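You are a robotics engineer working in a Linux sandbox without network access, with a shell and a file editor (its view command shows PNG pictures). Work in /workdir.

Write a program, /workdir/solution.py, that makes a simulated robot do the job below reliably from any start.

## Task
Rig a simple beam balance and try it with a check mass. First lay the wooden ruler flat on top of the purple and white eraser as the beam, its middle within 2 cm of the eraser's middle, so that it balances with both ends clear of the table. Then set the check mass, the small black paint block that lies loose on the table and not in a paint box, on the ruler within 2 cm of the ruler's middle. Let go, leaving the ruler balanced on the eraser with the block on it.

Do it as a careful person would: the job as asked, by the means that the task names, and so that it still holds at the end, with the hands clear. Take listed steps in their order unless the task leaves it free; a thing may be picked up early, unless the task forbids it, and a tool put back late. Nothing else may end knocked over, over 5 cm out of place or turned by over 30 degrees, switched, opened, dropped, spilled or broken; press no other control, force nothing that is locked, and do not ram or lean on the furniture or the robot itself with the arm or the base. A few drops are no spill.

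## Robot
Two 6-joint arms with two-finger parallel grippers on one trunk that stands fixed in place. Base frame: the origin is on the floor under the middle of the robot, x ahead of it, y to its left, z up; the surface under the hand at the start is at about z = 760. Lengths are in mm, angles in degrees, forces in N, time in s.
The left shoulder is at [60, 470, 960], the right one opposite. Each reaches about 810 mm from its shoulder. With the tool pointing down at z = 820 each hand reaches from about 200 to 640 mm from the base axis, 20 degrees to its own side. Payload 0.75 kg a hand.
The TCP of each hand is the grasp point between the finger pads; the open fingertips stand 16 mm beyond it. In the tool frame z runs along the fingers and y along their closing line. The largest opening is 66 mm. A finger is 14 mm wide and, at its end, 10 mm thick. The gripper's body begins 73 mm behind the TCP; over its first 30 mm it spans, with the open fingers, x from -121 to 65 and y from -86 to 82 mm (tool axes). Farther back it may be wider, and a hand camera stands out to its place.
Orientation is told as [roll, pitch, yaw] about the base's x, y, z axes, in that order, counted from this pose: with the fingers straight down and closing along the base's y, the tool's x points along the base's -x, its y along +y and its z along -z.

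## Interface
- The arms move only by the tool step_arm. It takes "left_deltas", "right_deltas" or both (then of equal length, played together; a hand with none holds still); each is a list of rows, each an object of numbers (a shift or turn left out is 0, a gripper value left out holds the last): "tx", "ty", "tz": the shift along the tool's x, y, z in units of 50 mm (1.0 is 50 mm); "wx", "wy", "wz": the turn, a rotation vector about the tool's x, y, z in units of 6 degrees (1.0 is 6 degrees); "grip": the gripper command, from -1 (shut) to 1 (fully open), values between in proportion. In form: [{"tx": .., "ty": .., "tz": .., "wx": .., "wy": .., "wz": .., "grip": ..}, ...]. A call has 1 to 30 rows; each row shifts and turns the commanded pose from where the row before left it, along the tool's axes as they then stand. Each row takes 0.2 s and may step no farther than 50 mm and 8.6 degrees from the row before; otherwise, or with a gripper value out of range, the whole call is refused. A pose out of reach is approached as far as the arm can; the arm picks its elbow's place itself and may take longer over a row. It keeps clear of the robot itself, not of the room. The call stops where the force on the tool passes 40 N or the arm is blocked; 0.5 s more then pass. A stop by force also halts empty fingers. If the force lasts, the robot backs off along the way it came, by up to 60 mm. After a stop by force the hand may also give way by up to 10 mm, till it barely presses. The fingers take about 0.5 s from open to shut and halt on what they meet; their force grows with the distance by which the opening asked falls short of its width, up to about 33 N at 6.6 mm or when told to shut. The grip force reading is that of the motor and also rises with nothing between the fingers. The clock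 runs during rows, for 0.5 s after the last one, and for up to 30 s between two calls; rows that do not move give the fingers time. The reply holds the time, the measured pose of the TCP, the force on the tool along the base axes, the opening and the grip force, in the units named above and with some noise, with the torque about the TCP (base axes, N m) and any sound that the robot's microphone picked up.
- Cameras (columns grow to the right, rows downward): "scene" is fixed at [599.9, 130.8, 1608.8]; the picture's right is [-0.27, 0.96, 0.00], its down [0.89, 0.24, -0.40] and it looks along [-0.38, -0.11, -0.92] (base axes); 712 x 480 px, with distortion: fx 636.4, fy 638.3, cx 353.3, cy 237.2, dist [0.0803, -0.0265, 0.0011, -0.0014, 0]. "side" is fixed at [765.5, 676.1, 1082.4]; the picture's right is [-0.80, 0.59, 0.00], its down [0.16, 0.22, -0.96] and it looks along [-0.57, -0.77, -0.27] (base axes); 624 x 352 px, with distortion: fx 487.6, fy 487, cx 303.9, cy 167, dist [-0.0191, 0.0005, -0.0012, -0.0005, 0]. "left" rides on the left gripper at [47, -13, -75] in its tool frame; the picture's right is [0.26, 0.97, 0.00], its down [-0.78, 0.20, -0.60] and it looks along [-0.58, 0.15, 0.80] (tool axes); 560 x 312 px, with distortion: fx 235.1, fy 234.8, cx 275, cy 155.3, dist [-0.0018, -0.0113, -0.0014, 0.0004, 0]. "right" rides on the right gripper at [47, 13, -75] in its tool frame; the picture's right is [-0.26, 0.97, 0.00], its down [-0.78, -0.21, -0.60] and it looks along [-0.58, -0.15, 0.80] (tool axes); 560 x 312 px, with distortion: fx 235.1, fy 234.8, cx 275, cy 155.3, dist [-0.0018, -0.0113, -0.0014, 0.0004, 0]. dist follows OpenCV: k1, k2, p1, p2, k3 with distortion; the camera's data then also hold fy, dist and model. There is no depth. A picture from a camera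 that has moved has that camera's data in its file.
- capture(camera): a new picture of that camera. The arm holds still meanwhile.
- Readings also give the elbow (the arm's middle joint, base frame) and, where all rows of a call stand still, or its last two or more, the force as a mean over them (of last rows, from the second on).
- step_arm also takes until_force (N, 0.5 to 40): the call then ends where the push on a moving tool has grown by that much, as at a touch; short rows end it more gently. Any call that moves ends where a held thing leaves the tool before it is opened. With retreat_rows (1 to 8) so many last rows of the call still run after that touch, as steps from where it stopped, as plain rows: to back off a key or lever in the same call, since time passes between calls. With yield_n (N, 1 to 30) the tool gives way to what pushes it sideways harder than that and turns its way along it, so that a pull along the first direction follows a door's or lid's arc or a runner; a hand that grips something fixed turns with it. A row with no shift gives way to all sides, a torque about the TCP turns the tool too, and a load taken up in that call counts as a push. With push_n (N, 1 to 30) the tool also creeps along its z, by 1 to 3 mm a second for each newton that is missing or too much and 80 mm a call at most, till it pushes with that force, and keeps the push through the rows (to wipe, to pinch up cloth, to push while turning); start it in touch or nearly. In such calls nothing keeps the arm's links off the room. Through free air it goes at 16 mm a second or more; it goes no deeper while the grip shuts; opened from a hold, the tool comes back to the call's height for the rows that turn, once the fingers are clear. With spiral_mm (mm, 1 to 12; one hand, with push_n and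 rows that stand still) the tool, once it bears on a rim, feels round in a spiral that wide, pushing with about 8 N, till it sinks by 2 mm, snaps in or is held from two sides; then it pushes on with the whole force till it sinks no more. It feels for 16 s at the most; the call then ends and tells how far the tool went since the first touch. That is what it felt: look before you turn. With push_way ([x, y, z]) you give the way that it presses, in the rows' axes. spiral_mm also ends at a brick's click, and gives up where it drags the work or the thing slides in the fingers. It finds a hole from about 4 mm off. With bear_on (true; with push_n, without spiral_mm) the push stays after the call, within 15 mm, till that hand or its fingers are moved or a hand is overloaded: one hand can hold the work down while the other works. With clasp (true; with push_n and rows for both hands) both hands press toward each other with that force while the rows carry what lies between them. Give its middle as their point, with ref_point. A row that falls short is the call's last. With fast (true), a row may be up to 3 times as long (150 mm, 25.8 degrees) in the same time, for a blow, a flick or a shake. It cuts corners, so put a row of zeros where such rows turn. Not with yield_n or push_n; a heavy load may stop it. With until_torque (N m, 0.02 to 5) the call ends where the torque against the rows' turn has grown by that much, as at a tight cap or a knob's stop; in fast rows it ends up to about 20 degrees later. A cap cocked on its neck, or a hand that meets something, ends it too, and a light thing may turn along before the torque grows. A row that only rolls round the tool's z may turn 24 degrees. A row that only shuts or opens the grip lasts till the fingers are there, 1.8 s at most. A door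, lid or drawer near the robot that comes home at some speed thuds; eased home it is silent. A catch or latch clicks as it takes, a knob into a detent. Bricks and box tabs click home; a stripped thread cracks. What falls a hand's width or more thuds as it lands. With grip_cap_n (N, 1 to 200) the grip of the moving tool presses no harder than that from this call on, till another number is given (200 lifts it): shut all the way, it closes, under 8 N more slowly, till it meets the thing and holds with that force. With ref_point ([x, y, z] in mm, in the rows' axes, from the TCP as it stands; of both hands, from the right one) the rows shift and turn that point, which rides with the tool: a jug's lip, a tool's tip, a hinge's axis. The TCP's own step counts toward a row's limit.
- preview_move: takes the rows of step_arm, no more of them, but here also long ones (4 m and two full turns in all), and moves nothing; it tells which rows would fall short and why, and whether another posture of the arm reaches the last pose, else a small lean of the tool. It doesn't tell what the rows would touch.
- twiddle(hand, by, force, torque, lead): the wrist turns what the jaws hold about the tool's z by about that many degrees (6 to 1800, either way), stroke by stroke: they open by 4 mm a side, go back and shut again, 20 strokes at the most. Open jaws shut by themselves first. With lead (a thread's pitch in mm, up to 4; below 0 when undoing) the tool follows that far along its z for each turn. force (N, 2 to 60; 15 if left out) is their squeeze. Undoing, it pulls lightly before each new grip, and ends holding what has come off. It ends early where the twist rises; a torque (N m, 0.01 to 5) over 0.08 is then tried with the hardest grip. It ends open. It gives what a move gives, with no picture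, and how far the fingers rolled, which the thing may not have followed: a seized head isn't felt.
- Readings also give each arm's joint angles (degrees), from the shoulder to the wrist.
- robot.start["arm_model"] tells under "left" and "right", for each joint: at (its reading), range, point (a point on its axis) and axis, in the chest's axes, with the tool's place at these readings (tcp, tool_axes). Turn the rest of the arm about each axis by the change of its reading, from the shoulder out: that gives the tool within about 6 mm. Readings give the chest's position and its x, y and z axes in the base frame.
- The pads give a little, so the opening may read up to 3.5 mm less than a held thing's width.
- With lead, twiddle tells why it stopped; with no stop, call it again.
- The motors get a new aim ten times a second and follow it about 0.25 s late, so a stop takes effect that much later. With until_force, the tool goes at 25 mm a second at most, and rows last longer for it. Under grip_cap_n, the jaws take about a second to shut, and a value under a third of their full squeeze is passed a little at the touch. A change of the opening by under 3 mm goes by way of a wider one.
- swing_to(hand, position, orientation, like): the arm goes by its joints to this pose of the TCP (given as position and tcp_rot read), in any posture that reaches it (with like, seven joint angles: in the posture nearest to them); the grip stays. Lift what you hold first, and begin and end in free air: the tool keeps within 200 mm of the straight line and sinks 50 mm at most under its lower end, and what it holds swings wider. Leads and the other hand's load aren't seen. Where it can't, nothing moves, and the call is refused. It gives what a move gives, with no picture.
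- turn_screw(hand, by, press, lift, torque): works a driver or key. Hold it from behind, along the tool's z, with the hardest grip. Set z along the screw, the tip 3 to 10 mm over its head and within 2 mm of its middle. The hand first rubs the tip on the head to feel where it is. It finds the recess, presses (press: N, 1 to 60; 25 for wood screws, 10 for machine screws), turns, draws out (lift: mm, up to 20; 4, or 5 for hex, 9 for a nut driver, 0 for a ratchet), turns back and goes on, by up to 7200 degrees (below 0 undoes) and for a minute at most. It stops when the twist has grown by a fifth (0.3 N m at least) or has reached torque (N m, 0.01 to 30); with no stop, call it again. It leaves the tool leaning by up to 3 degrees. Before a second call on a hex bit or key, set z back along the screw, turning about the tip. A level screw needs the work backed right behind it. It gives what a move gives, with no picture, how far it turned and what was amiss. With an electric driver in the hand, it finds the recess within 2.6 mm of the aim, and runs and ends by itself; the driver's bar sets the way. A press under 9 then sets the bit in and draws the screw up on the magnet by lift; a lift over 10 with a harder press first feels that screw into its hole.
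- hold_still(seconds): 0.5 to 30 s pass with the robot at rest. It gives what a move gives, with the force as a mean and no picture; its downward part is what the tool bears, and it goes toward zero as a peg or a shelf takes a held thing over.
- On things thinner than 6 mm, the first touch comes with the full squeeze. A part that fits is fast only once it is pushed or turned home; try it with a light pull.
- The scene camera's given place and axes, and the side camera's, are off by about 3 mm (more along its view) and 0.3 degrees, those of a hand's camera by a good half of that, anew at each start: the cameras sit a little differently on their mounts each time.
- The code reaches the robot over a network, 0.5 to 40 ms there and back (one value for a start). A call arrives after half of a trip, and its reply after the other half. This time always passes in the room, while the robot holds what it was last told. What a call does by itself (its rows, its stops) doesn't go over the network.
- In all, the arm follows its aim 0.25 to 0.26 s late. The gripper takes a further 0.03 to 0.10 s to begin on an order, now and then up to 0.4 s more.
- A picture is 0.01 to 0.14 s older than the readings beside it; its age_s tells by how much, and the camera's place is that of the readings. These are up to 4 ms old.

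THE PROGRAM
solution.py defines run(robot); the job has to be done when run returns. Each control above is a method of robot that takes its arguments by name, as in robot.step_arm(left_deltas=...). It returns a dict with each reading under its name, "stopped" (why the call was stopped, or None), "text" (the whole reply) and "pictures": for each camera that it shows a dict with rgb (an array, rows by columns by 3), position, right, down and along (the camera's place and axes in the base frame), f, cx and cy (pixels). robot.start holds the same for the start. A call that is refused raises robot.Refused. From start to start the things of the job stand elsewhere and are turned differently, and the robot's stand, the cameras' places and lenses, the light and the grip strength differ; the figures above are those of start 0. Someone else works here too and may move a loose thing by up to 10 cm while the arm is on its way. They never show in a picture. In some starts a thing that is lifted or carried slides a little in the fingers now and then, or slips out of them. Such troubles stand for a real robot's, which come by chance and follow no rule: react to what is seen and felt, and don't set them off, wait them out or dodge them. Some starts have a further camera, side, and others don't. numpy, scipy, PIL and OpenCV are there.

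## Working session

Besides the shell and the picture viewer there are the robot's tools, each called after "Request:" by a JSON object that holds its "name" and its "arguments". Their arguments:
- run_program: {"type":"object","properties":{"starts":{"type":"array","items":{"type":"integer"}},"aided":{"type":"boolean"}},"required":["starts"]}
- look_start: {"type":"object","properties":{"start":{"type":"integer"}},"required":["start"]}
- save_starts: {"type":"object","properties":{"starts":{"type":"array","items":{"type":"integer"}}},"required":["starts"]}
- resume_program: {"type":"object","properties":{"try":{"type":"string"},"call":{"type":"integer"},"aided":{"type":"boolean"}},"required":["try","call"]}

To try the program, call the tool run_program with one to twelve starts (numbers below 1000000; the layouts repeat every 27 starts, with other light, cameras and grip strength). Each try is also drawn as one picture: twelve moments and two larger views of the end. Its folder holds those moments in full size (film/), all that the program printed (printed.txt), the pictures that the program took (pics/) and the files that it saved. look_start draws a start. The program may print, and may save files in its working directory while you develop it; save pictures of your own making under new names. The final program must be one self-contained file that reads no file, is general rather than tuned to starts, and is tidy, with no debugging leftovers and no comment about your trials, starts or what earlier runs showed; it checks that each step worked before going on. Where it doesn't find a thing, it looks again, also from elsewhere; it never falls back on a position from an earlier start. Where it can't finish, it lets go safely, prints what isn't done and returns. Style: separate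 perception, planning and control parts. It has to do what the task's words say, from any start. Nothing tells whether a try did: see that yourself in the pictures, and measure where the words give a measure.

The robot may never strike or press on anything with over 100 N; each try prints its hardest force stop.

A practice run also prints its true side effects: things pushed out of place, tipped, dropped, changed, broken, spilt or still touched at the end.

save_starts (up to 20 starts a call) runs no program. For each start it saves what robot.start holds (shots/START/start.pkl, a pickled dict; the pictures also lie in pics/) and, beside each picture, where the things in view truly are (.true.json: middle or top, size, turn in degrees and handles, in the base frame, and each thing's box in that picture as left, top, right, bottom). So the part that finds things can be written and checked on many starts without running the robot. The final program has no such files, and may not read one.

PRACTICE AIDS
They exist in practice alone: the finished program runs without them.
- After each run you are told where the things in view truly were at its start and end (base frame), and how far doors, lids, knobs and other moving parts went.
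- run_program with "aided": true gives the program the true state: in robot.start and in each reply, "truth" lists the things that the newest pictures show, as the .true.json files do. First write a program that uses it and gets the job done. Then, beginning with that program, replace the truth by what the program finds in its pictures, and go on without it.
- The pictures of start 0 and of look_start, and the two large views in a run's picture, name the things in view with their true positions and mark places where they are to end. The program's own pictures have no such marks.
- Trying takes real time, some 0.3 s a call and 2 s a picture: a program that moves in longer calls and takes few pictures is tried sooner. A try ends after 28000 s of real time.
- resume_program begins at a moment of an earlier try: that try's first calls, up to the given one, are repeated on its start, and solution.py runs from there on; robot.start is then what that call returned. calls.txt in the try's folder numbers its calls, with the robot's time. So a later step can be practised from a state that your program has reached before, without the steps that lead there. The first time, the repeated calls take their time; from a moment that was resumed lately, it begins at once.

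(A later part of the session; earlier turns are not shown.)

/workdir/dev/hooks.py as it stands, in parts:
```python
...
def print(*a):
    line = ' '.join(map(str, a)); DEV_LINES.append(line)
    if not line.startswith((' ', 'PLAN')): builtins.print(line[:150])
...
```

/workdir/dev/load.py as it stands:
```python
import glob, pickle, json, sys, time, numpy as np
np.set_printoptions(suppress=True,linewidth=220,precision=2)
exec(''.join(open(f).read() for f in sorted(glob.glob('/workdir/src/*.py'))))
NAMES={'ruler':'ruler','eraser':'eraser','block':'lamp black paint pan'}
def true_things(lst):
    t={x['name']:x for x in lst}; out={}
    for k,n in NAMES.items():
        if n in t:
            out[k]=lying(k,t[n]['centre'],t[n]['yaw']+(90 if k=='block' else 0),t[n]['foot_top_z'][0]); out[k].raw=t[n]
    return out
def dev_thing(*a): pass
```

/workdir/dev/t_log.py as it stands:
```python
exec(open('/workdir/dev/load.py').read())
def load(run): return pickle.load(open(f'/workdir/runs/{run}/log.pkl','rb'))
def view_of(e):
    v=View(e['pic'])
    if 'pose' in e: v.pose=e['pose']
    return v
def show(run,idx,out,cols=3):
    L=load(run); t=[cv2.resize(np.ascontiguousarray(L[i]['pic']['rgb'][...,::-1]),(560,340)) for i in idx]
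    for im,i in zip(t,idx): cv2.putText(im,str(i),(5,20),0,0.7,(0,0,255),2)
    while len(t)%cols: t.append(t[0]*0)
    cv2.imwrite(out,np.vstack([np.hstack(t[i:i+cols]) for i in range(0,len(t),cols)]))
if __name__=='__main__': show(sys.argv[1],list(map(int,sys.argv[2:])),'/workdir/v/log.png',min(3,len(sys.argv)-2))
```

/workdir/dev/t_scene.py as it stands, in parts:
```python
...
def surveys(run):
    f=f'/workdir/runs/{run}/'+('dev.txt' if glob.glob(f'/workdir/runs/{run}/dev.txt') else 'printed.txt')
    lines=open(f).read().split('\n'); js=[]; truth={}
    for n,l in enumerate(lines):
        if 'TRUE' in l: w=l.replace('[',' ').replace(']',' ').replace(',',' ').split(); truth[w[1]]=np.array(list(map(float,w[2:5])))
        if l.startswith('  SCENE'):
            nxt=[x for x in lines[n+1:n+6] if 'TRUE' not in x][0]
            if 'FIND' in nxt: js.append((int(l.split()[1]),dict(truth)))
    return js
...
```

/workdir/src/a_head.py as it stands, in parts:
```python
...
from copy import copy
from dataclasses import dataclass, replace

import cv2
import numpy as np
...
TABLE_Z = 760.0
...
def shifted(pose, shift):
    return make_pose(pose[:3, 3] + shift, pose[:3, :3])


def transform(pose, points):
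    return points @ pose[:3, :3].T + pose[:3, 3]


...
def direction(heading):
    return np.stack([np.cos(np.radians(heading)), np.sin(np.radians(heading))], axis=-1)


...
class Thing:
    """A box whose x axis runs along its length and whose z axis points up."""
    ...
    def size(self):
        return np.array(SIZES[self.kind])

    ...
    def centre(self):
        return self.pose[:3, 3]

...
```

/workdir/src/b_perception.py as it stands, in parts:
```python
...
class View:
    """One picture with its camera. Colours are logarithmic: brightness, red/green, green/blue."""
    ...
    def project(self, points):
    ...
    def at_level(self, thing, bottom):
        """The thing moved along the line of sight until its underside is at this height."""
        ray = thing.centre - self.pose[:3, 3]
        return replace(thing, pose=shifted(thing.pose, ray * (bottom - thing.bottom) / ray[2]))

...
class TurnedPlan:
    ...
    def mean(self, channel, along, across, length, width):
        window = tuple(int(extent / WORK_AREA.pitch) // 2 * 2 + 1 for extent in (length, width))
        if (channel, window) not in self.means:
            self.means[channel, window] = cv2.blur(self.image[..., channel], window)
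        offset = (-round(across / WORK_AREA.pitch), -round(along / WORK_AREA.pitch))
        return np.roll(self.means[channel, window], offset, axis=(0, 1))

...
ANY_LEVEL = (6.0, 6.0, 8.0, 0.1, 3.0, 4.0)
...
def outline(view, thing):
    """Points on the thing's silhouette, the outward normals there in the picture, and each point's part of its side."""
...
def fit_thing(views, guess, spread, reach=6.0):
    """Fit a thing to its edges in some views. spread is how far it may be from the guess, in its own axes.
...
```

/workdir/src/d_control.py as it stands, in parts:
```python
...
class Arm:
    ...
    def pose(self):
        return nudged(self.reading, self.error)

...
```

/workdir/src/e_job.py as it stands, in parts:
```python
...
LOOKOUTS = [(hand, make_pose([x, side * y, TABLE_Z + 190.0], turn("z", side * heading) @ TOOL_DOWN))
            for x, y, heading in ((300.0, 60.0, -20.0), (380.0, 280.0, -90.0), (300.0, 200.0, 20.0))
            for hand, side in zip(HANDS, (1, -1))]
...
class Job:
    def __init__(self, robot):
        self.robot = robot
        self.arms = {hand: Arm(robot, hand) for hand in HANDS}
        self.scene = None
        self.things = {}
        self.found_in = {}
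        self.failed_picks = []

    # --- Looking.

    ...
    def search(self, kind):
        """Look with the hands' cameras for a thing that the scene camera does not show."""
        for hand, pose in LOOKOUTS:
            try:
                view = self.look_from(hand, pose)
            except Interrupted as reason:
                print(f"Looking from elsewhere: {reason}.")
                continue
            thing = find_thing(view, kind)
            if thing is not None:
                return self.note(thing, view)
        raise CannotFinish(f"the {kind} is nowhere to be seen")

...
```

```bash
cd /workdir && cat > dev/t_cover.py <<'EOF'
exec(open('/workdir/dev/load.py').read())
rng=np.random.default_rng(0)
for i in range(40):
    s=pickle.load(open(f'shots/{i}/start.pkl','rb')); v=View(s['pictures']['scene'])
    T={}
    for c in ('scene','left','right'): T.update(true_things(json.load(open(f'shots/{i}/pics/000_{c}.true.json'))['things']))
    o=f'{i:2d} cam {v.pose[:3,3].round()} '
    for k,t in T.items():
        fr=[]
        for n in range(301):
            d=direction(rng.uniform(0,360))*rng.uniform(50,100)*(n>0)
            pts=transform(shifted(t.pose,[*d,0]),np.linspace([-t.size[0]/2-6,0,0],[t.size[0]/2+6,0,0],20))
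            p=v.project(pts); fr.append(np.mean((p[:,0]>8)&(p[:,0]<704)&(p[:,1]>8)&(p[:,1]<472)))
        fr=np.array(fr)
        o+=f"{k} {t.centre[:2].round()} now {fr[0]:.2f} bad {np.mean(fr[1:]<(0.45 if k=='ruler' else 0.99)):.2f} | "
    print(o)
EOF
python3 dev/t_cover.py | tr -s ' '
```

```text
 0 cam [ 600. 131. 1609.] ruler [350. 174.] now 1.00 bad 0.00 | eraser [475. 76.] now 1.00 bad 0.06 | block [457. -94.] now 1.00 bad 0.00 | 
 1 cam [ 250. -310. 1612.] ruler [363. -85.] now 1.00 bad 0.00 | eraser [431. 17.] now 1.00 bad 0.00 | block [ 490. -192.] now 1.00 bad 0.00 | 
 2 cam [ 260. 91. 1639.] ruler [377. 104.] now 1.00 bad 0.00 | eraser [478. 99.] now 1.00 bad 0.00 | block [ 433. -121.] now 1.00 bad 0.00 | 
 3 cam [ 52. 101. 1620.] ruler [309. 41.] now 1.00 bad 0.00 | eraser [438. 16.] now 1.00 bad 0.00 | block [490. -72.] now 1.00 bad 0.00 | 
 4 cam [ 52. -100. 1632.] ruler [359. 145.] now 1.00 bad 0.00 | eraser [467. 38.] now 1.00 bad 0.00 | block [ 367. -218.] now 1.00 bad 0.00 | 
 5 cam [ 188. 73. 1668.] ruler [321. 130.] now 1.00 bad 0.00 | eraser [466. 97.] now 1.00 bad 0.00 | block [ 332. -111.] now 1.00 bad 0.00 | 
 6 cam [ 3. 93. 1586.] ruler [262. -2.] now 1.00 bad 0.00 | eraser [358. -22.] now 1.00 bad 0.00 | block [ 334. -153.] now 1.00 bad 0.00 | 
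 7 cam [ 51. 85. 1676.] ruler [396. 188.] now 1.00 bad 0.00 | eraser [479. 88.] now 1.00 bad 0.00 | block [ 341. -158.] now 1.00 bad 0.00 | 
 8 cam [ 141. -2. 1627.] ruler [369. 129.] now 1.00 bad 0.00 | eraser [468. 63.] now 1.00 bad 0.00 | block [506. -49.] now 1.00 bad 0.00 | 
 9 cam [ 149. 10. 1697.] ruler [327. 118.] now 1.00 bad 0.00 | eraser [ 385. -113.] now 1.00 bad 0.00 | block [ 336. -180.] now 1.00 bad 0.00 | 
10 cam [ 232. -105. 1670.] ruler [371. 189.] now 1.00 bad 0.00 | eraser [288. 111.] now 1.00 bad 0.00 | block [ 332. -171.] now 1.00 bad 0.00 | 
11 cam [ 9. 150. 1565.] ruler [321. -18.] now 1.00 bad 0.00 | eraser [385. 122.] now 1.00 bad 0.00 | block [453. -50.] now 1.00 bad 0.00 | 
12 cam [ 645. -284. 1943.] ruler [338. 61.] now 1.00 bad 0.00 | eraser [451. 146.] now 1.00 bad 0.00 | block [ 471. -197.] now 1.00 bad 0.00 | 
13 cam [ 126. -167. 1608.] ruler [367. 97.] now 1.00 bad 0.00 | eraser [312. -34.] now 1.00 bad 0.00 | block [ 318. -179.] now 1.00 bad 0.00 | 
14 cam [ 323. 179. 1684.] ruler [363. 183.] now 1.00 bad 0.00 | eraser [496. 67.] now 1.00 bad 0.00 | block [ 399. -167.] now 1.00 bad 0.00 | 
15 cam [ 132. 75. 1634.] ruler [289. 36.] now 1.00 bad 0.00 | eraser [366. 139.] now 1.00 bad 0.00 | block [379. -94.] now 1.00 bad 0.00 | 
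16 cam [ 127. -95. 1633.] ruler [261. -24.] now 1.00 bad 0.00 | eraser [380. -88.] now 1.00 bad 0.00 | block [ 348. -138.] now 1.00 bad 0.00 | 
17 cam [ 31. 4. 1626.] ruler [302. 36.] now 1.00 bad 0.00 | eraser [444. -80.] now 1.00 bad 0.00 | block [ 413. -193.] now 1.00 bad 0.00 | 
18 cam [ 216. -259. 1998.] ruler [284. 61.] now 1.00 bad 0.00 | eraser [351. 124.] now 1.00 bad 0.00 | block [ 485. -118.] now 1.00 bad 0.00 | 
19 cam [ -17. 162. 1637.] ruler [369. 141.] now 1.00 bad 0.00 | eraser [440. 86.] now 1.00 bad 0.00 | block [ 312. -187.] now 1.00 bad 0.00 | 
20 cam [ 397. -163. 1605.] ruler [363. 84.] now 1.00 bad 0.00 | eraser [487. 211.] now 1.00 bad 0.00 | block [464. -99.] now 1.00 bad 0.08 | 
21 cam [ 233. 82. 1711.] ruler [362. 125.] now 1.00 bad 0.00 | eraser [445. 162.] now 1.00 bad 0.00 | block [ 522. -182.] now 1.00 bad 0.00 | 
22 cam [ -32. 68. 1647.] ruler [297. 112.] now 1.00 bad 0.00 | eraser [431. 89.] now 1.00 bad 0.00 | block [ 486. -142.] now 1.00 bad 0.00 | 
23 cam [ -6. -130. 1620.] ruler [296. 37.] now 1.00 bad 0.00 | eraser [396. 137.] now 1.00 bad 0.00 | block [ 458. -173.] now 1.00 bad 0.00 | 
24 cam [ 583. 62. 1617.] ruler [293. 87.] now 1.00 bad 0.00 | eraser [377. 165.] now 1.00 bad 0.00 | block [481. -78.] now 1.00 bad 0.15 | 
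25 cam [ 128. 88. 1659.] ruler [326. 126.] now 1.00 bad 0.00 | eraser [425. 126.] now 1.00 bad 0.00 | block [ 362. -185.] now 1.00 bad 0.00 | 
26 cam [ 139. 76. 1668.] ruler [366. 221.] now 1.00 bad 0.00 | eraser [377. 95.] now 1.00 bad 0.00 | block [ 350. -166.] now 1.00 bad 0.00 | 
27 cam [ 272. -112. 1999.] ruler [350. 174.] now 1.00 bad 0.00 | eraser [475. 76.] now 1.00 bad 0.00 | block [457. -94.] now 1.00 bad 0.00 | 
28 cam [ 239. -128. 1617.] ruler [363. -85.] now 1.00 bad 0.00 | eraser [431. 17.] now 1.00 bad 0.00 | block [ 490. -192.] now 1.00 bad 0.00 | 
29 cam [ 327. -52. 1984.] ruler [377. 104.] now 1.00 bad 0.00 | eraser [478. 99.] now 1.00 bad 0.00 | block [ 433. -121.] now 1.00 bad 0.00 | 
30 cam [ 7. 104. 1590.] ruler [309. 41.] now 1.00 bad 0.00 | eraser [438. 16.] now 1.00 bad 0.00 | block [490. -72.] now 1.00 bad 0.00 | 
31 cam [ 523. 264. 1989.] ruler [359. 145.] now 1.00 bad 0.00 | eraser [467. 38.] now 1.00 bad 0.00 | block [ 367. -218.] now 1.00 bad 0.00 | 
32 cam [ 114. 184. 1645.] ruler [321. 130.] now 1.00 bad 0.00 | eraser [466. 97.] now 1.00 bad 0.00 | block [ 332. -111.] now 1.00 bad 0.00 | 
33 cam [ 137. -99. 1633.] ruler [262. -2.] now 1.00 bad 0.00 | eraser [358. -22.] now 1.00 bad 0.00 | block [ 334. -153.] now 1.00 bad 0.00 | 
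34 cam [ 188. 187. 1700.] ruler [396. 188.] now 1.00 bad 0.00 | eraser [479. 88.] now 1.00 bad 0.00 | block [ 341. -158.] now 1.00 bad 0.00 | 
35 cam [ 136. 305. 1608.] ruler [369. 129.] now 1.00 bad 0.00 | eraser [468. 63.] now 1.00 bad 0.00 | block [506. -49.] now 1.00 bad 0.00 | 
36 cam [ 105. -64. 1667.] ruler [327. 118.] now 1.00 bad 0.00 | eraser [ 385. -113.] now 1.00 bad 0.00 | block [ 336. -180.] now 1.00 bad 0.00 | 
37 cam [ 360. -7. 1698.] ruler [371. 189.] now 1.00 bad 0.00 | eraser [288. 111.] now 1.00 bad 0.00 | block [ 332. -171.] now 1.00 bad 0.00 | 
38 cam [ 92. 62. 1596.] ruler [321. -18.] now 1.00 bad 0.00 | eraser [385. 122.] now 1.00 bad 0.00 | block [453. -50.] now 1.00 bad 0.00 | 
39 cam [ 303. -380. 1973.] ruler [338. 61.] now 1.00 bad 0.00 | eraser [451. 146.] now 1.00 bad 0.00 | block [ 471. -197.] now 1.00 bad 0.00 | 
```

```bash
cd /workdir && python3 - <<'EOF'
def sub(path, old, new):
    s=open(path).read(); assert s.count(old)==1,(path,old,s.count(old)); open(path,'w').write(s.replace(old,new))
A='src/a_head.py'; E='src/e_job.py'
sub(A,'from dataclasses import dataclass, replace\n','from dataclasses import dataclass, replace\nfrom itertools import cycle, islice\n')
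sub(E,'''((300.0, 60.0, -20.0), (380.0, 280.0, -90.0), (300.0, 200.0, 20.0))''','''((400.0, 160.0, 0.0), (290.0, 120.0, 0.0), (400.0, 320.0, -90.0), (490.0, 250.0, 0.0))''')
sub(E,'        for hand, pose in LOOKOUTS:\n','        for hand, pose in islice(self.lookouts, len(LOOKOUTS)):\n')
sub(E,'        self.failed_picks = []\n','        self.failed_picks = []\n        self.lookouts = cycle(LOOKOUTS)\n')
EOF
python3 dev/build.py
```

```text
(no output)
```

Request:
{"name": "run_program", "arguments": {"starts": [13,12,20,6,21,31], "aided": true}}

```text
start 13: the program ran to its end; ended at 465 s after 272 calls; force stops 0; side effects: none; picture: runs/008_start13/film.png
truly, at the start (base frame, mm): ruler middle [367.0, 97.0, 761.0], turned -161.0 degrees; eraser middle [312.0, -34.0, 766.0], turned 114.0 degrees; lamp black paint pan middle [318.0, -179.0, 765.0], turned -133.0 degrees; dryer heat switch middle [652.0, -245.0, 801.0], slid to 16.0 (shut 0.0, open 16.0); dryer speed switch middle [672.0, -249.0, 805.0], slid to -0.0 (shut 0.0, open 16.0); wide wash brush middle [600.0, 230.0, 765.0], turned 78.0 degrees; cool shot button middle [705.0, -239.0, 791.0], slid to -0.0 (shut 0.0, open 4.0); dryer filter lid middle [725.0, -336.0, 807.0], turned to -0.0 degrees (shut 0.0, open 110.0); hair dryer middle [706.0, -205.0, 806.0], turned -114.0 degrees
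truly, at the end (base frame, mm): ruler middle [312.0, -35.0, 773.0], turned -116.0 degrees; eraser middle [312.0, -34.0, 766.0], turned 114.0 degrees; lamp black paint pan middle [313.0, -34.0, 779.0], turned 164.0 degrees; dryer cord middle [642.0, -621.0, 766.0]
truly, parts that move: dryer heat switch slides from 0 (shut) to 16 (open) mm: 16 at the start, 16 to 16 on the way, 16 at the end; dryer speed switch slides from 0 (shut) to 16 (open) mm: -0 at the start, -0 to -0 on the way, -0 at the end; cool shot button slides from 0 (shut) to 4 (open) mm: -0 at the start, -0 to -0 on the way, -0 at the end; dryer filter lid turns from 0 (shut) to 110 (open) degrees: -0 at the start, -0 to -0 on the way, -0 at the end
Looking again: the left hand has lost its load.
Looking again: the left hand has lost its load.
Looking again: the left hand has lost its load.
Looking again: the ruler is not where it was seen.
Looking again: the ruler is not where it was seen.
Done: the ruler is balanced 2 mm off the eraser's middle, with the block 3 mm off its own.

start 12: the program ran to its end; ended at 279 s after 198 calls; force stops 0; side effects: none; picture: runs/008_start12/film.png
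truly, at the start (base frame, mm): ruler middle [338.0, 61.0, 761.0], turned 74.0 degrees; eraser middle [451.0, 146.0, 766.0], turned 105.0 degrees; lamp black paint pan middle [471.0, -197.0, 765.0], turned 82.0 degrees; wide wash brush middle [600.0, 230.0, 765.0], turned 78.0 degrees; pencil middle [600.0, 430.0, 764.0], turned -78.0 degrees; dryer heat switch middle [653.0, -245.0, 801.0], slid to 16.0 (shut 0.0, open 16.0); white painting panel middle [725.0, 235.0, 765.0], turned -86.0 degrees; dryer speed switch middle [672.0, -249.0, 805.0], slid to -0.0 (shut 0.0, open 16.0); pen middle [650.0, 420.0, 765.0], turned -85.0 degrees
truly, at the end (base frame, mm): ruler middle [450.0, 147.0, 773.0], turned 80.0 degrees; eraser middle [451.0, 146.0, 766.0], turned 105.0 degrees; lamp black paint pan middle [450.0, 144.0, 779.0], turned 160.0 degrees; pencil middle [600.0, 430.0, 764.0], turned -78.0 degrees; eraser middle [600.0, 600.0, 766.0], turned -60.0 degrees; dryer cord middle [642.0, -621.0, 766.0]; pen middle [650.0, 420.0, 765.0], turned -85.0 degrees
truly, parts that move: dryer heat switch slides from 0 (shut) to 16 (open) mm: 16 at the start, 16 to 16 on the way, 16 at the end; dryer speed switch slides from 0 (shut) to 16 (open) mm: -0 at the start, -0 to -0 on the way, -0 at the end; cool shot button slides from 0 (shut) to 4 (open) mm: -0 at the start, -0 to -0 on the way, -0 at the end; dryer filter lid turns from 0 (shut) to 110 (open) degrees: -0 at the start, -0 to -0 on the way, -0 at the end
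Done: the ruler is balanced 0 mm off the eraser's middle, with the block 3 mm off its own.

start 20: the program ran to its end; ended at 282 s after 200 calls; force stops 0; side effects: none; picture: runs/008_start20/film.png
truly, at the start (base frame, mm): ruler middle [363.0, 84.0, 761.0], turned 89.0 degrees; eraser middle [487.0, 211.0, 766.0], turned 36.0 degrees; lamp black paint pan middle [464.0, -99.0, 765.0], turned -18.0 degrees; wide wash brush middle [600.0, 330.0, 765.0], turned 78.0 degrees; white painting panel middle [725.0, 335.0, 765.0], turned -86.0 degrees; dryer heat switch middle [653.0, -145.0, 801.0], slid to 16.0 (shut 0.0, open 16.0); pencil middle [600.0, 530.0, 764.0], turned -78.0 degrees
truly, at the end (base frame, mm): ruler middle [485.0, 211.0, 773.0], turned 72.0 degrees; eraser middle [487.0, 211.0, 766.0], turned 36.0 degrees; lamp black paint pan middle [488.0, 211.0, 779.0], turned -21.0 degrees; pencil middle [600.0, 530.0, 764.0], turned -78.0 degrees; dryer cord middle [642.0, -521.0, 766.0]; pen middle [650.0, 520.0, 765.0], turned -85.0 degrees; wide wash brush middle [600.0, 330.0, 765.0], turned 78.0 degrees
truly, parts that move: dryer heat switch slides from 0 (shut) to 16 (open) mm: 16 at the start, 16 to 16 on the way, 16 at the end; dryer speed switch slides from 0 (shut) to 16 (open) mm: -0 at the start, -0 to -0 on the way, -0 at the end; cool shot button slides from 0 (shut) to 4 (open) mm: -0 at the start, -0 to -0 on the way, -0 at the end; dryer filter lid turns from 0 (shut) to 110 (open) degrees: -0 at the start, -0 to -0 on the way, -0 at the end
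Done: the ruler is balanced 1 mm off the eraser's middle, with the block 3 mm off its own.

start 6: the program ran to its end; ended at 2005 s after 1456 calls; force stops 0; side effects: none; picture: runs/008_start6/film.png
truly, at the start (base frame, mm): ruler middle [262.0, -2.0, 761.0], turned 81.0 degrees; eraser middle [358.0, -22.0, 766.0], turned 121.0 degrees; lamp black paint pan middle [334.0, -153.0, 765.0], turned -32.0 degrees; dryer heat switch middle [602.0, -145.0, 801.0], slid to 16.0 (shut 0.0, open 16.0); dryer speed switch middle [622.0, -149.0, 805.0], slid to -0.0 (shut 0.0, open 16.0); cool shot button middle [655.0, -139.0, 791.0], slid to -0.0 (shut 0.0, open 4.0); wide wash brush middle [550.0, 330.0, 765.0], turned 78.0 degrees; hair dryer middle [656.0, -105.0, 806.0], turned -114.0 degrees; dryer filter lid middle [675.0, -236.0, 807.0], turned to -0.0 degrees (shut 0.0, open 110.0); brain painting middle [765.0, 33.0, 761.0]; flat brush middle [740.0, -119.0, 764.0], turned 3.0 degrees; white painting panel middle [675.0, 335.0, 765.0], turned -86.0 degrees
truly, at the end (base frame, mm): ruler middle [361.0, -23.0, 773.0], turned 119.0 degrees; eraser middle [358.0, -22.0, 766.0], turned 121.0 degrees; lamp black paint pan middle [361.0, -23.0, 779.0], turned 28.0 degrees; dryer cord middle [592.0, -521.0, 766.0]; wide wash brush middle [550.0, 330.0, 765.0], turned 78.0 degrees
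truly, parts that move: dryer heat switch slides from 0 (shut) to 16 (open) mm: 16 at the start, 16 to 16 on the way, 16 at the end; dryer speed switch slides from 0 (shut) to 16 (open) mm: -0 at the start, -0 to -0 on the way, -0 at the end; cool shot button slides from 0 (shut) to 4 (open) mm: -0 at the start, -0 to -0 on the way, -0 at the end; dryer filter lid turns from 0 (shut) to 110 (open) degrees: -0 at the start, -0 to -0 on the way, -0 at the end
Looking again: the left hand has lost its load.
Done: the ruler is balanced 2 mm off the eraser's middle, with the block 1 mm off its own.

start 21: the program ran to its end; ended at 359 s after 256 calls; force stops 0; side effects: none; picture: runs/008_start21/film.png
truly, at the start (base frame, mm): ruler middle [362.0, 125.0, 761.0], turned -99.0 degrees; eraser middle [445.0, 162.0, 766.0], turned 64.0 degrees; lamp black paint pan middle [522.0, -182.0, 765.0], turned 41.0 degrees; wide wash brush middle [650.0, 380.0, 765.0], turned 78.0 degrees; dryer heat switch middle [702.0, -95.0, 801.0], slid to 16.0 (shut 0.0, open 16.0)
truly, at the end (base frame, mm): ruler middle [443.0, 161.0, 773.0], turned -128.0 degrees; eraser middle [445.0, 162.0, 766.0], turned 63.0 degrees; lamp black paint pan middle [444.0, 161.0, 779.0], turned 131.0 degrees; pencil middle [650.0, 580.0, 764.0], turned -78.0 degrees
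truly, parts that move: dryer heat switch slides from 0 (shut) to 16 (open) mm: 16 at the start, 16 to 16 on the way, 16 at the end; dryer speed switch slides from 0 (shut) to 16 (open) mm: -0 at the start, -0 to -0 on the way, -0 at the end; cool shot button slides from 0 (shut) to 4 (open) mm: -0 at the start, -0 to -0 on the way, -0 at the end; dryer filter lid turns from 0 (shut) to 110 (open) degrees: -0 at the start, -0 to -0 on the way, -0 at the end
Looking again: the fingers have missed the block.
Done: the ruler is balanced 3 mm off the eraser's middle, with the block 2 mm off its own.

start 31: the program ran to its end; ended at 230 s after 149 calls; force stops 0; side effects: none; picture: runs/008_start31/film.png
truly, at the start (base frame, mm): ruler middle [359.0, 145.0, 761.0], turned 109.0 degrees; eraser middle [467.0, 38.0, 766.0], turned -138.0 degrees; lamp black paint pan middle [367.0, -218.0, 765.0], turned -22.0 degrees; dryer heat switch middle [702.0, -195.0, 801.0], slid to 16.0 (shut 0.0, open 16.0); dryer speed switch middle [722.0, -199.0, 805.0], slid to -0.0 (shut 0.0, open 16.0); wide wash brush middle [650.0, 280.0, 765.0], turned 78.0 degrees
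truly, at the end (base frame, mm): ruler middle [467.0, 37.0, 773.0], turned 107.0 degrees; eraser middle [467.0, 38.0, 766.0], turned -138.0 degrees; lamp black paint pan middle [467.0, 39.0, 779.0], turned 38.0 degrees
truly, parts that move: dryer heat switch slides from 0 (shut) to 16 (open) mm: 16 at the start, 16 to 16 on the way, 16 at the end; dryer speed switch slides from 0 (shut) to 16 (open) mm: -0 at the start, -0 to -0 on the way, -0 at the end; cool shot button slides from 0 (shut) to 4 (open) mm: -0 at the start, -0 to -0 on the way, -0 at the end; dryer filter lid turns from 0 (shut) to 110 (open) degrees: -0 at the start, -0 to -0 on the way, -0 at the end
Looking again: the ruler is not where it was seen.
Done: the ruler is balanced 1 mm off the eraser's middle, with the block 1 mm off its own.
```

```bash
cd /workdir; grep -v '^   \. ' runs/008_start6/dev.txt | grep "PLAN\|Looking\|INSPECT ruler\|released\|Planning" | cut -c1-150 | head -60
```

```text
PLAN ruler left turn/offset/lean 180.0 10.0 4.0 -> eraser [356.4 -21.0 773.5] 118
   released [ 0.1 -1.2 -0.3]
   INSPECT ruler [359.7 -23.6 766.6] hd 117.9 tilt 0.9 1.0
PLAN ruler left turn/offset/lean 180.0 10.0 4.0 -> table [450.3 105.0 761.5] 105
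   released [-0.3  0.8  8.5]
PLAN ruler left turn/offset/lean 180.0 10.0 4.0 -> eraser [356.3 -21.0 773.5] 118
   released [1.3 0.4 1.2]
   INSPECT ruler [358.0 -20.4 772.6] hd 118.3 tilt 0.2 1.0
PLAN block right turn/offset/lean 270.0 0.0 0.0 -> ruler [357.6 -20.3 780.0] 113
   released [0.8 0.3 1.0]
   INSPECT ruler [360.6 -20.7 765.9] hd 117.9 tilt 1.1 1.0
PLAN block left turn/offset/lean 180.0 0.0 5.0 -> table [425.0  90.0 765.0] 120
   released [-1.3  1.1  3.1]
   INSPECT ruler [358.1 -20.4 772.1] hd 118.3 tilt 0.1 1.0
PLAN block left turn/offset/lean 180.0 0.0 5.0 -> ruler [357.5 -20.2 780.0] 118
   released [ 0.5 -1.2  1.9]
   INSPECT ruler [360.3 -20.7 766.6] hd 118.0 tilt 1.0 1.0
PLAN block left turn/offset/lean 180.0 0.0 5.0 -> table [440.0  60.0 765.0] 120
   released [-0.4  0.9  1.1]
   INSPECT ruler [358.2 -20.5 772.1] hd 118.3 tilt 0.1 1.0
PLAN block left turn/offset/lean 180.0 0.0 5.0 -> ruler [357.6 -20.3 780.0] 118
   released [-0.2 -0.4  2.1]
   INSPECT ruler [359.0 -20.6 770.0] hd 118.2 tilt 0.2 1.0
PLAN block left turn/offset/lean 180.0 0.0 5.0 -> table [440.0  60.0 765.0] 120
   released [-0.4 -0.0  2.8]
   INSPECT ruler [358.2 -20.5 772.2] hd 118.3 tilt 0.1 1.0
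PLAN block left turn/offset/lean 180.0 0.0 5.0 -> ruler [357.6 -20.3 780.0] 118
   released [ 1.7 -1.5  0.9]
   INSPECT ruler [360.8 -21.5 766.7] hd 118.0 tilt 1.0 1.0
PLAN block left turn/offset/lean 180.0 0.0 5.0 -> table [440.0  60.0 765.0] 120
   released [-0.6  0.5  1.1]
   INSPECT ruler [358.6 -21.2 772.2] hd 118.4 tilt 0.2 1.0
PLAN block left turn/offset/lean 180.0 0.0 5.0 -> ruler [358.1 -21.0 780.0] 118
   released [-0.6 -0.0  1.2]
   INSPECT ruler [360.9 -21.5 766.5] hd 118.0 tilt 0.9 1.0
PLAN block left turn/offset/lean 180.0 0.0 5.0 -> table [440.0  60.0 765.0] 120
   released [ 1.4 -1.8  3.2]
   INSPECT ruler [358.6 -21.2 772.2] hd 118.4 tilt 0.2 1.0
PLAN block left turn/offset/lean 180.0 0.0 5.0 -> ruler [358.1 -21.0 780.0] 118
   released [-0.4 -1.4  0.9]
   INSPECT ruler [360.8 -21.5 766.6] hd 118.0 tilt 0.9 1.0
PLAN block left turn/offset/lean 180.0 0.0 5.0 -> table [440.0  60.0 765.0] 120
   released [ 0.9 -0.8  1.8]
   INSPECT ruler [358.6 -21.1 772.2] hd 118.4 tilt 0.1 1.0
PLAN block left turn/offset/lean 180.0 0.0 5.0 -> ruler [358.0 -20.9 780.0] 118
   released [-1.1  0.9  1.0]
   INSPECT ruler [360.8 -21.4 766.8] hd 118.0 tilt 0.9 1.0
PLAN block left turn/offset/lean 180.0 0.0 5.0 -> table [440.0  60.0 765.0] 120
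   released [ 0.1 -0.0  1.9]
   INSPECT ruler [358.7 -21.1 772.1] hd 118.4 tilt 0.1 1.0
PLAN block left turn/offset/lean 180.0 0.0 5.0 -> ruler [358.1 -20.9 780.0] 118
Looking again: the left hand has lost its load.
   INSPECT ruler [358.7 -21.2 772.2] hd 118.4 tilt 0.2 1.0
PLAN block left turn/offset/lean 180.0 0.0 5.0 -> ruler [358.1 -21.0 780.0] 118
   released [-0.2  1.7  0.4]
   INSPECT ruler [360.9 -21.4 766.5] hd 118.0 tilt 1.0 1.0
PLAN block left turn/offset/lean 180.0 0.0 5.0 -> table [440.0  60.0 765.0] 120
   released [-0.8  2.0  1.3]
   INSPECT ruler [358.6 -21.1 772.3] hd 118.4 tilt 0.2 1.0
PLAN block left turn/offset/lean 180.0 0.0 5.0 -> ruler [358.1 -21.0 780.0] 118
```

```bash
cd /workdir && grep -v '^   \. ' runs/008_start21/dev.txt | grep -v "TRUE\|SCENE" | cut -c1-150 | tail -48; grep -B14 "missed" runs/008_start21/dev.txt | cut -c1-150
```

```text
   CONFIRM block [ 520.3 -176.3  765.0] hd 130.0 tilt 0.0 0.94
  LOOK 14 right True 0.86 0.05 0.0 err [-1.2  4.9 -0.6 -0.8  1.0 -1.8] at [ 520.1 -175.2  781.4]
   CONFIRM block [ 520.2 -176.3  765.0] hd 130.0 tilt 0.0 0.87
  LOOK 15 right True 0.81 0.09 0.0 err [-1.1  5.1 -0.3 -0.8  1.1 -1.8] at [ 519.3 -175.7  762.2]
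   CONFIRM block [ 520.4 -176.0  765.0] hd 129.5 tilt 0.0 0.65
   HOLD [-1.2  0.0 -1.1] [179.5  -0.0  -0.1]
  LOOK 16 right True 0.73 0.04 2.0 err [ 1.8  3.2  0.4 -1.0  0.6 -1.9] at [356.7 -18.9 814.8]
  LOOK 18 right True 0.74 0.13 0.0 err [ 1.2  3.3  1.1 -1.0  0.6 -1.9] at [348.0 -12.5 776.4]
   released [-1.1 -0.4 -0.6]
   FIND ruler [446.4 167.1 761.5] hd 63.8 tilt 0.0 1.0 0.93
   FIND block [348.5 -16.5 765.0] hd 144.4 tilt 0.0 1.0 0.98
  LOOK 21 left True 0.93 0.01 0.0 err [ 4.6  5.4 -2.7  2.8 -0.7 -6.6] at [334.0 220.5 844.2]
   INSPECT ruler [444.1 166.2 771.8] hd 63.7 tilt 0.4 1.0
   INSPECT eraser [444.7 166.5 766.0] hd 63.7 tilt 0.0 0.0
PLAN block left turn/offset/lean 180.0 0.0 5.0 -> ruler [443.8 166.0 780.0] -126
  LOOK 22 left True 0.9 0.02 2.0 err [ 4.5  5.5 -3.1  2.9 -2.0 -5.5] at [351.5 -19.8 832.6]
   CONFIRM block [348.4 -16.0 765.0] hd 149.5 tilt 0.0 0.96
  LOOK 23 left True 0.97 0.06 0.0 err [ 3.8  5.6 -2.9  2.8 -1.8 -5.9] at [347.3 -14.1 780.8]
   CONFIRM block [347.9 -16.0 765.0] hd 149.9 tilt 0.0 0.87
  LOOK 24 left True 0.91 0.1 0.0 err [ 3.1  5.5 -3.5  2.8 -1.8 -5.9] at [348.0 -18.2 760.3]
   CONFIRM block [347.9 -16.3 765.0] hd 151.1 tilt 0.0 0.67
   HOLD [ 1.2  0.0 -4.3] [179.4   5.4  -1.5]
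  LOOK 25 left True 0.86 0.04 2.0 err [ 3.0  6.3 -3.0  3.1 -0.3 -6.2] at [444.8 161.0 804.1]
   BEAM ruler [443.6 165.1 773.5] hd 63.7 tilt 0.0 1.0
  LOOK 27 left True 0.95 0.04 0.0 err [ 3.3  6.0 -2.5  3.2 -0.3 -6.2] at [446.4 164.8 794.3]
   BEAM ruler [443.6 165.0 773.5] hd 63.8 tilt 0.0 1.0
   released [ 1.9 -2.0  4.6]
   FIND ruler [446.4 167.0 761.5] hd 63.8 tilt 0.0 1.0 0.89
   FIND block [449.4 166.6 765.0] hd 49.0 tilt 0.0 0.98 0.89
  LOOK 30 left True 0.93 0.01 2.0 err [ 3.9  5.1 -3.5  2.8 -0.7 -6.6] at [335.4 219.9 844.8]
   INSPECT ruler [445.0 166.0 766.4] hd 64.0 tilt 1.1 1.0
   INSPECT eraser [444.7 166.5 766.0] hd 63.7 tilt 0.0 0.0
   INSPECT block [446.5 165.2 778.4] hd 51.8 tilt 0.6 1.0
PLAN block left turn/offset/lean 0.0 0.0 0.0 -> table [350.0 150.0 765.0] 60
  LOOK 31 left True 0.72 0.02 2.0 err [ 2.7  6.3 -3.5  3.1 -0.5 -6.0] at [448.6 166.5 848.4]
   CONFIRM block [445.5 166.5 778.4] hd 53.9 tilt 0.0 0.92
  LOOK 32 left True 0.88 0.03 0.0 err [ 1.9  6.1 -3.3  2.9 -0.4 -6.4] at [444.0 166.1 792.4]
   CONFIRM block [445.4 166.4 778.4] hd 51.9 tilt 0.0 0.89
  LOOK 33 left True 0.97 0.05 0.0 err [ 2.0  5.9 -3.3  2.9 -0.4 -6.5] at [445.3 166.0 771.9]
   CONFIRM block [445.4 166.4 778.4] hd 52.4 tilt 0.0 0.76
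Looking again: the fingers have missed the block.
   FIND ruler [442.0 165.5 773.5] hd 51.9 tilt 0.0 1.0 0.92
   FIND block [447.4 166.2 765.0] hd 37.3 tilt 0.0 1.0 0.87
  LOOK 35 left True 0.94 0.01 2.0 err [ 3.5  4.9 -3.4  2.8 -0.5 -6.7] at [347.6 242.9 844.2]
   INSPECT ruler [442.5 165.8 772.1] hd 51.8 tilt 0.3 0.98
   INSPECT eraser [444.7 166.5 766.0] hd 63.7 tilt 0.0 0.0
   INSPECT block [444.4 164.8 779.0] hd 39.6 tilt 1.7 0.99
Done: the ruler is balanced 3 mm off the eraser's middle, with the block 2 mm off its own.
   . l 313.2 n 2 [445.8 167.1 785.4] [ 0.3 -0.2 51.8] F [-14.2, 12.0, 4.6] T [0.16, 0.27, 0.01] gap 45.1 0.0  
   . l 314.2 n 2 [447.2 164.6 785.4] [-0.4  0.2 51.7] F [-2.2, 2.1, 4.5] T [0.33, 0.29, -0.06] gap 45.1 0.0  
   . l 315.1 n 2 [447.3 164.6 784.9] [-0.4  0.2 51.7] F [3.5, -2.6, 4.7] T [0.21, 0.34, -0.04] gap 45.1 0.0  
   . l 316.0 n 2 [447.1 166.4 783.2] [-0.3 -0.3 51.8] F [2.8, -1.3, 5.5] T [-0.04, 0.11, 0.04] gap 45.1 0.2  
   . l 316.9 n 2 [444.0 167.6 780.5] [ 0.2 -0.0 52.1] F [3.2, -1.9, 5.5] T [0.26, 0.39, -0.01] gap 45.1 0.1  
   . l 317.9 n 2 [442.7 168.4 776.6] [ 0.7 -0.0 52.1] F [-7.7, 6.3, 5.0] T [0.23, 0.39, 0.02] gap 45.1 0.1  
   . l 318.8 n 2 [446.2 165.7 775.7] [-0.5  0.1 51.8] F [-2.8, 3.6, 5.4] T [0.24, 0.38, 0.0] gap 45.1 0.2  
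   . l 319.7 n 2 [445.2 166.3 771.9] [-0.1 -0.0 51.8] F [-7.5, 5.2, 3.8] T [0.06, 0.13, 0.0] gap 45.1 0.1  
  LOOK 33 left True 0.97 0.05 0.0 err [ 2.0  5.9 -3.3  2.9 -0.4 -6.5] at [445.3 166.0 771.9]
   CONFIRM block [445.4 166.4 778.4] hd 52.4 tilt 0.0 0.76
   . l 322.0 n 6 [445.0 166.3 770.5] [ 0.2  0.0 51.9] F [-0.5, 1.4, 3.6] T [0.21, 0.34, -0.01] gap 33.1 22.2  
      TRUE ruler [444.0, 162.0, 773.0] -128.0 0
      TRUE eraser [445.0, 162.0, 766.0] 63.0 0
      TRUE block [445.0, 161.0, 779.0] 131.0 0
Looking again: the fingers have missed the block.
```

```bash
cd /workdir && cat > dev/t_insp.py <<'EOF'
import sys; sys.path.insert(0,'/workdir/dev')
from t_log import *
def inspections(run):
    L=load(run)
    f=f'/workdir/runs/{run}/'+('dev.txt' if glob.glob(f'/workdir/runs/{run}/dev.txt') else 'printed.txt')
    lines=open(f).read().split('\n'); truth={}
    for n,l in enumerate(lines):
        if 'TRUE' in l: w=l.replace('[',' ').replace(']',' ').replace(',',' ').split(); truth[w[1]]=np.array(list(map(float,w[2:7])))
        if 'INSPECT ruler' in l:
            i=[int(x.split()[1]) for x in lines[:n] if x.startswith('  LOOK')][-1]
            j=max(k for k in range(i) if L[k]['cam']=='scene')
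            yield i,view_of(L[j]),view_of(L[i]),{k:Thing(k,p) for k,p in L[i]['things']},dict(truth)
def overlay(v,things,z=2):
    im=cv2.resize(np.ascontiguousarray(v.rgb[...,::-1].astype(np.uint8)),None,fx=z,fy=z,interpolation=cv2.INTER_CUBIC)
    for t,c in zip(things,[(0,255,0),(0,0,255),(255,0,0)]):
        for p in v.project(outline(v,t)[0]):
            if p[0]>0: cv2.circle(im,tuple((p*z+(z-1)/2).round().astype(int)),1,c,-1)
    return im
if __name__=='__main__':
  for run in sys.argv[1:]:
    for i,sc,v,T,truth in inspections(run):
        o=f'{run} {i} true z {truth["ruler"][2]} tilt {truth["ruler"][4]} '
        for h in (0,7,13.5):
            r,sh=fit_thing([sc,v],sc.at_level(T['ruler'],TABLE_Z+h),ANY_LEVEL)
            o+='| z %.1f slope %.1f sh %.2f '%(r.centre[2],np.degrees(np.arcsin(r.pose[2,0])),sh)
        print(o)
EOF
python3 dev/t_insp.py 008_start21 008_start13 008_start12 008_start20 008_start31; python3 dev/t_insp.py 008_start6 | head -5
cat > /tmp/x.py <<'EOF'
import sys; sys.path.insert(0,'/workdir/dev')
from t_insp import *
ims=[]
for run,n in (('008_start6',0),('008_start21',2)):
    i,sc,v,T,truth=list(inspections(run))[n]
    fits=[fit_thing([sc,v],sc.at_level(T['ruler'],TABLE_Z+h),ANY_LEVEL)[0] for h in (13.5,7)]
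    ims.append(overlay(v,fits,3)[150:650])
cv2.imwrite('/workdir/v/log.png',np.vstack(ims))
EOF
python3 /tmp/x.py
```

```text
008_start21 12 true z 773.0 tilt 0.0 | z 771.7 slope -0.3 sh 1.00 | z 771.7 slope -0.3 sh 1.00 | z 771.7 slope -0.3 sh 1.00 
008_start21 21 true z 773.0 tilt 0.0 | z 758.3 slope 6.1 sh 0.61 | z 771.8 slope -0.4 sh 1.00 | z 771.8 slope -0.4 sh 1.00 
008_start21 30 true z 773.0 tilt 0.0 | z 766.4 slope 1.1 sh 1.00 | z 769.4 slope 0.1 sh 1.00 | z 772.3 slope -0.9 sh 1.00 
008_start21 35 true z 773.0 tilt 0.0 | z 772.1 slope -0.3 sh 0.98 | z 772.2 slope -0.3 sh 0.98 | z 772.2 slope -0.3 sh 0.98 
008_start13 22 true z 774.0 tilt 4.0 | z 771.7 slope -2.3 sh 0.82 | z 771.7 slope -2.2 sh 0.82 | z 771.7 slope -2.2 sh 0.82 
008_start13 30 true z 773.0 tilt 3.0 | z 771.7 slope -1.7 sh 0.79 | z 771.7 slope -1.7 sh 0.79 | z 771.7 slope -1.7 sh 0.79 
008_start13 37 true z 773.0 tilt 0.0 | z 771.4 slope -0.6 sh 0.97 | z 771.5 slope -0.7 sh 0.97 | z 771.5 slope -0.7 sh 0.97 
008_start13 47 true z 773.0 tilt 0.0 | z 764.3 slope -6.9 sh 0.52 | z 772.6 slope 0.0 sh 0.69 | z 772.3 slope -0.0 sh 0.69 
008_start12 12 true z 773.0 tilt 0.0 | z 754.5 slope 3.4 sh 0.54 | z 772.4 slope 0.2 sh 0.99 | z 772.4 slope 0.2 sh 0.99 
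008_start12 21 true z 773.0 tilt 0.0 | z 760.9 slope 3.0 sh 0.55 | z 772.5 slope 0.2 sh 0.98 | z 772.5 slope 0.2 sh 0.98 
008_start12 30 true z 773.0 tilt 0.0 | z 756.9 slope 2.0 sh 0.62 | z 772.5 slope 0.2 sh 0.98 | z 772.5 slope 0.3 sh 0.98 
008_start20 12 true z 773.0 tilt 0.0 | z 772.7 slope 0.1 sh 0.96 | z 772.7 slope 0.1 sh 0.96 | z 772.7 slope 0.1 sh 0.96 
008_start20 21 true z 773.0 tilt 0.0 | z 772.7 slope 0.1 sh 0.97 | z 772.7 slope 0.1 sh 0.97 | z 772.7 slope 0.1 sh 0.97 
008_start20 30 true z 773.0 tilt 0.0 | z 776.0 slope -0.4 sh 0.99 | z 780.8 slope -1.0 sh 0.66 | z 780.8 slope -1.0 sh 0.65 
008_start31 17 true z 773.0 tilt 0.0 | z 760.3 slope -6.6 sh 0.67 | z 772.9 slope -0.0 sh 0.97 | z 772.9 slope -0.0 sh 0.97 
008_start31 26 true z 773.0 tilt 0.0 | z 772.9 slope -0.1 sh 0.97 | z 773.0 slope -0.1 sh 0.97 | z 773.0 slope -0.1 sh 0.97 
008_start6 12 true z 773.0 tilt 0.0 | z 766.6 slope -0.9 sh 1.00 | z 770.1 slope -0.1 sh 1.00 | z 773.3 slope 0.6 sh 1.00 
008_start6 35 true z 773.0 tilt 0.0 | z 772.6 slope 0.2 sh 1.00 | z 772.6 slope 0.2 sh 1.00 | z 772.6 slope 0.2 sh 1.00 
008_start6 44 true z 773.0 tilt 0.0 | z 765.9 slope -1.1 sh 1.00 | z 769.3 slope -0.4 sh 1.00 | z 772.9 slope 0.4 sh 1.00 
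008_start6 53 true z 773.0 tilt 0.0 | z 772.1 slope 0.1 sh 1.00 | z 772.2 slope 0.1 sh 1.00 | z 772.2 slope 0.1 sh 1.00 
008_start6 62 true z 773.0 tilt 0.0 | z 766.6 slope -1.0 sh 1.00 | z 769.9 slope -0.3 sh 1.00 | z 773.4 slope 0.5 sh 1.00 
```

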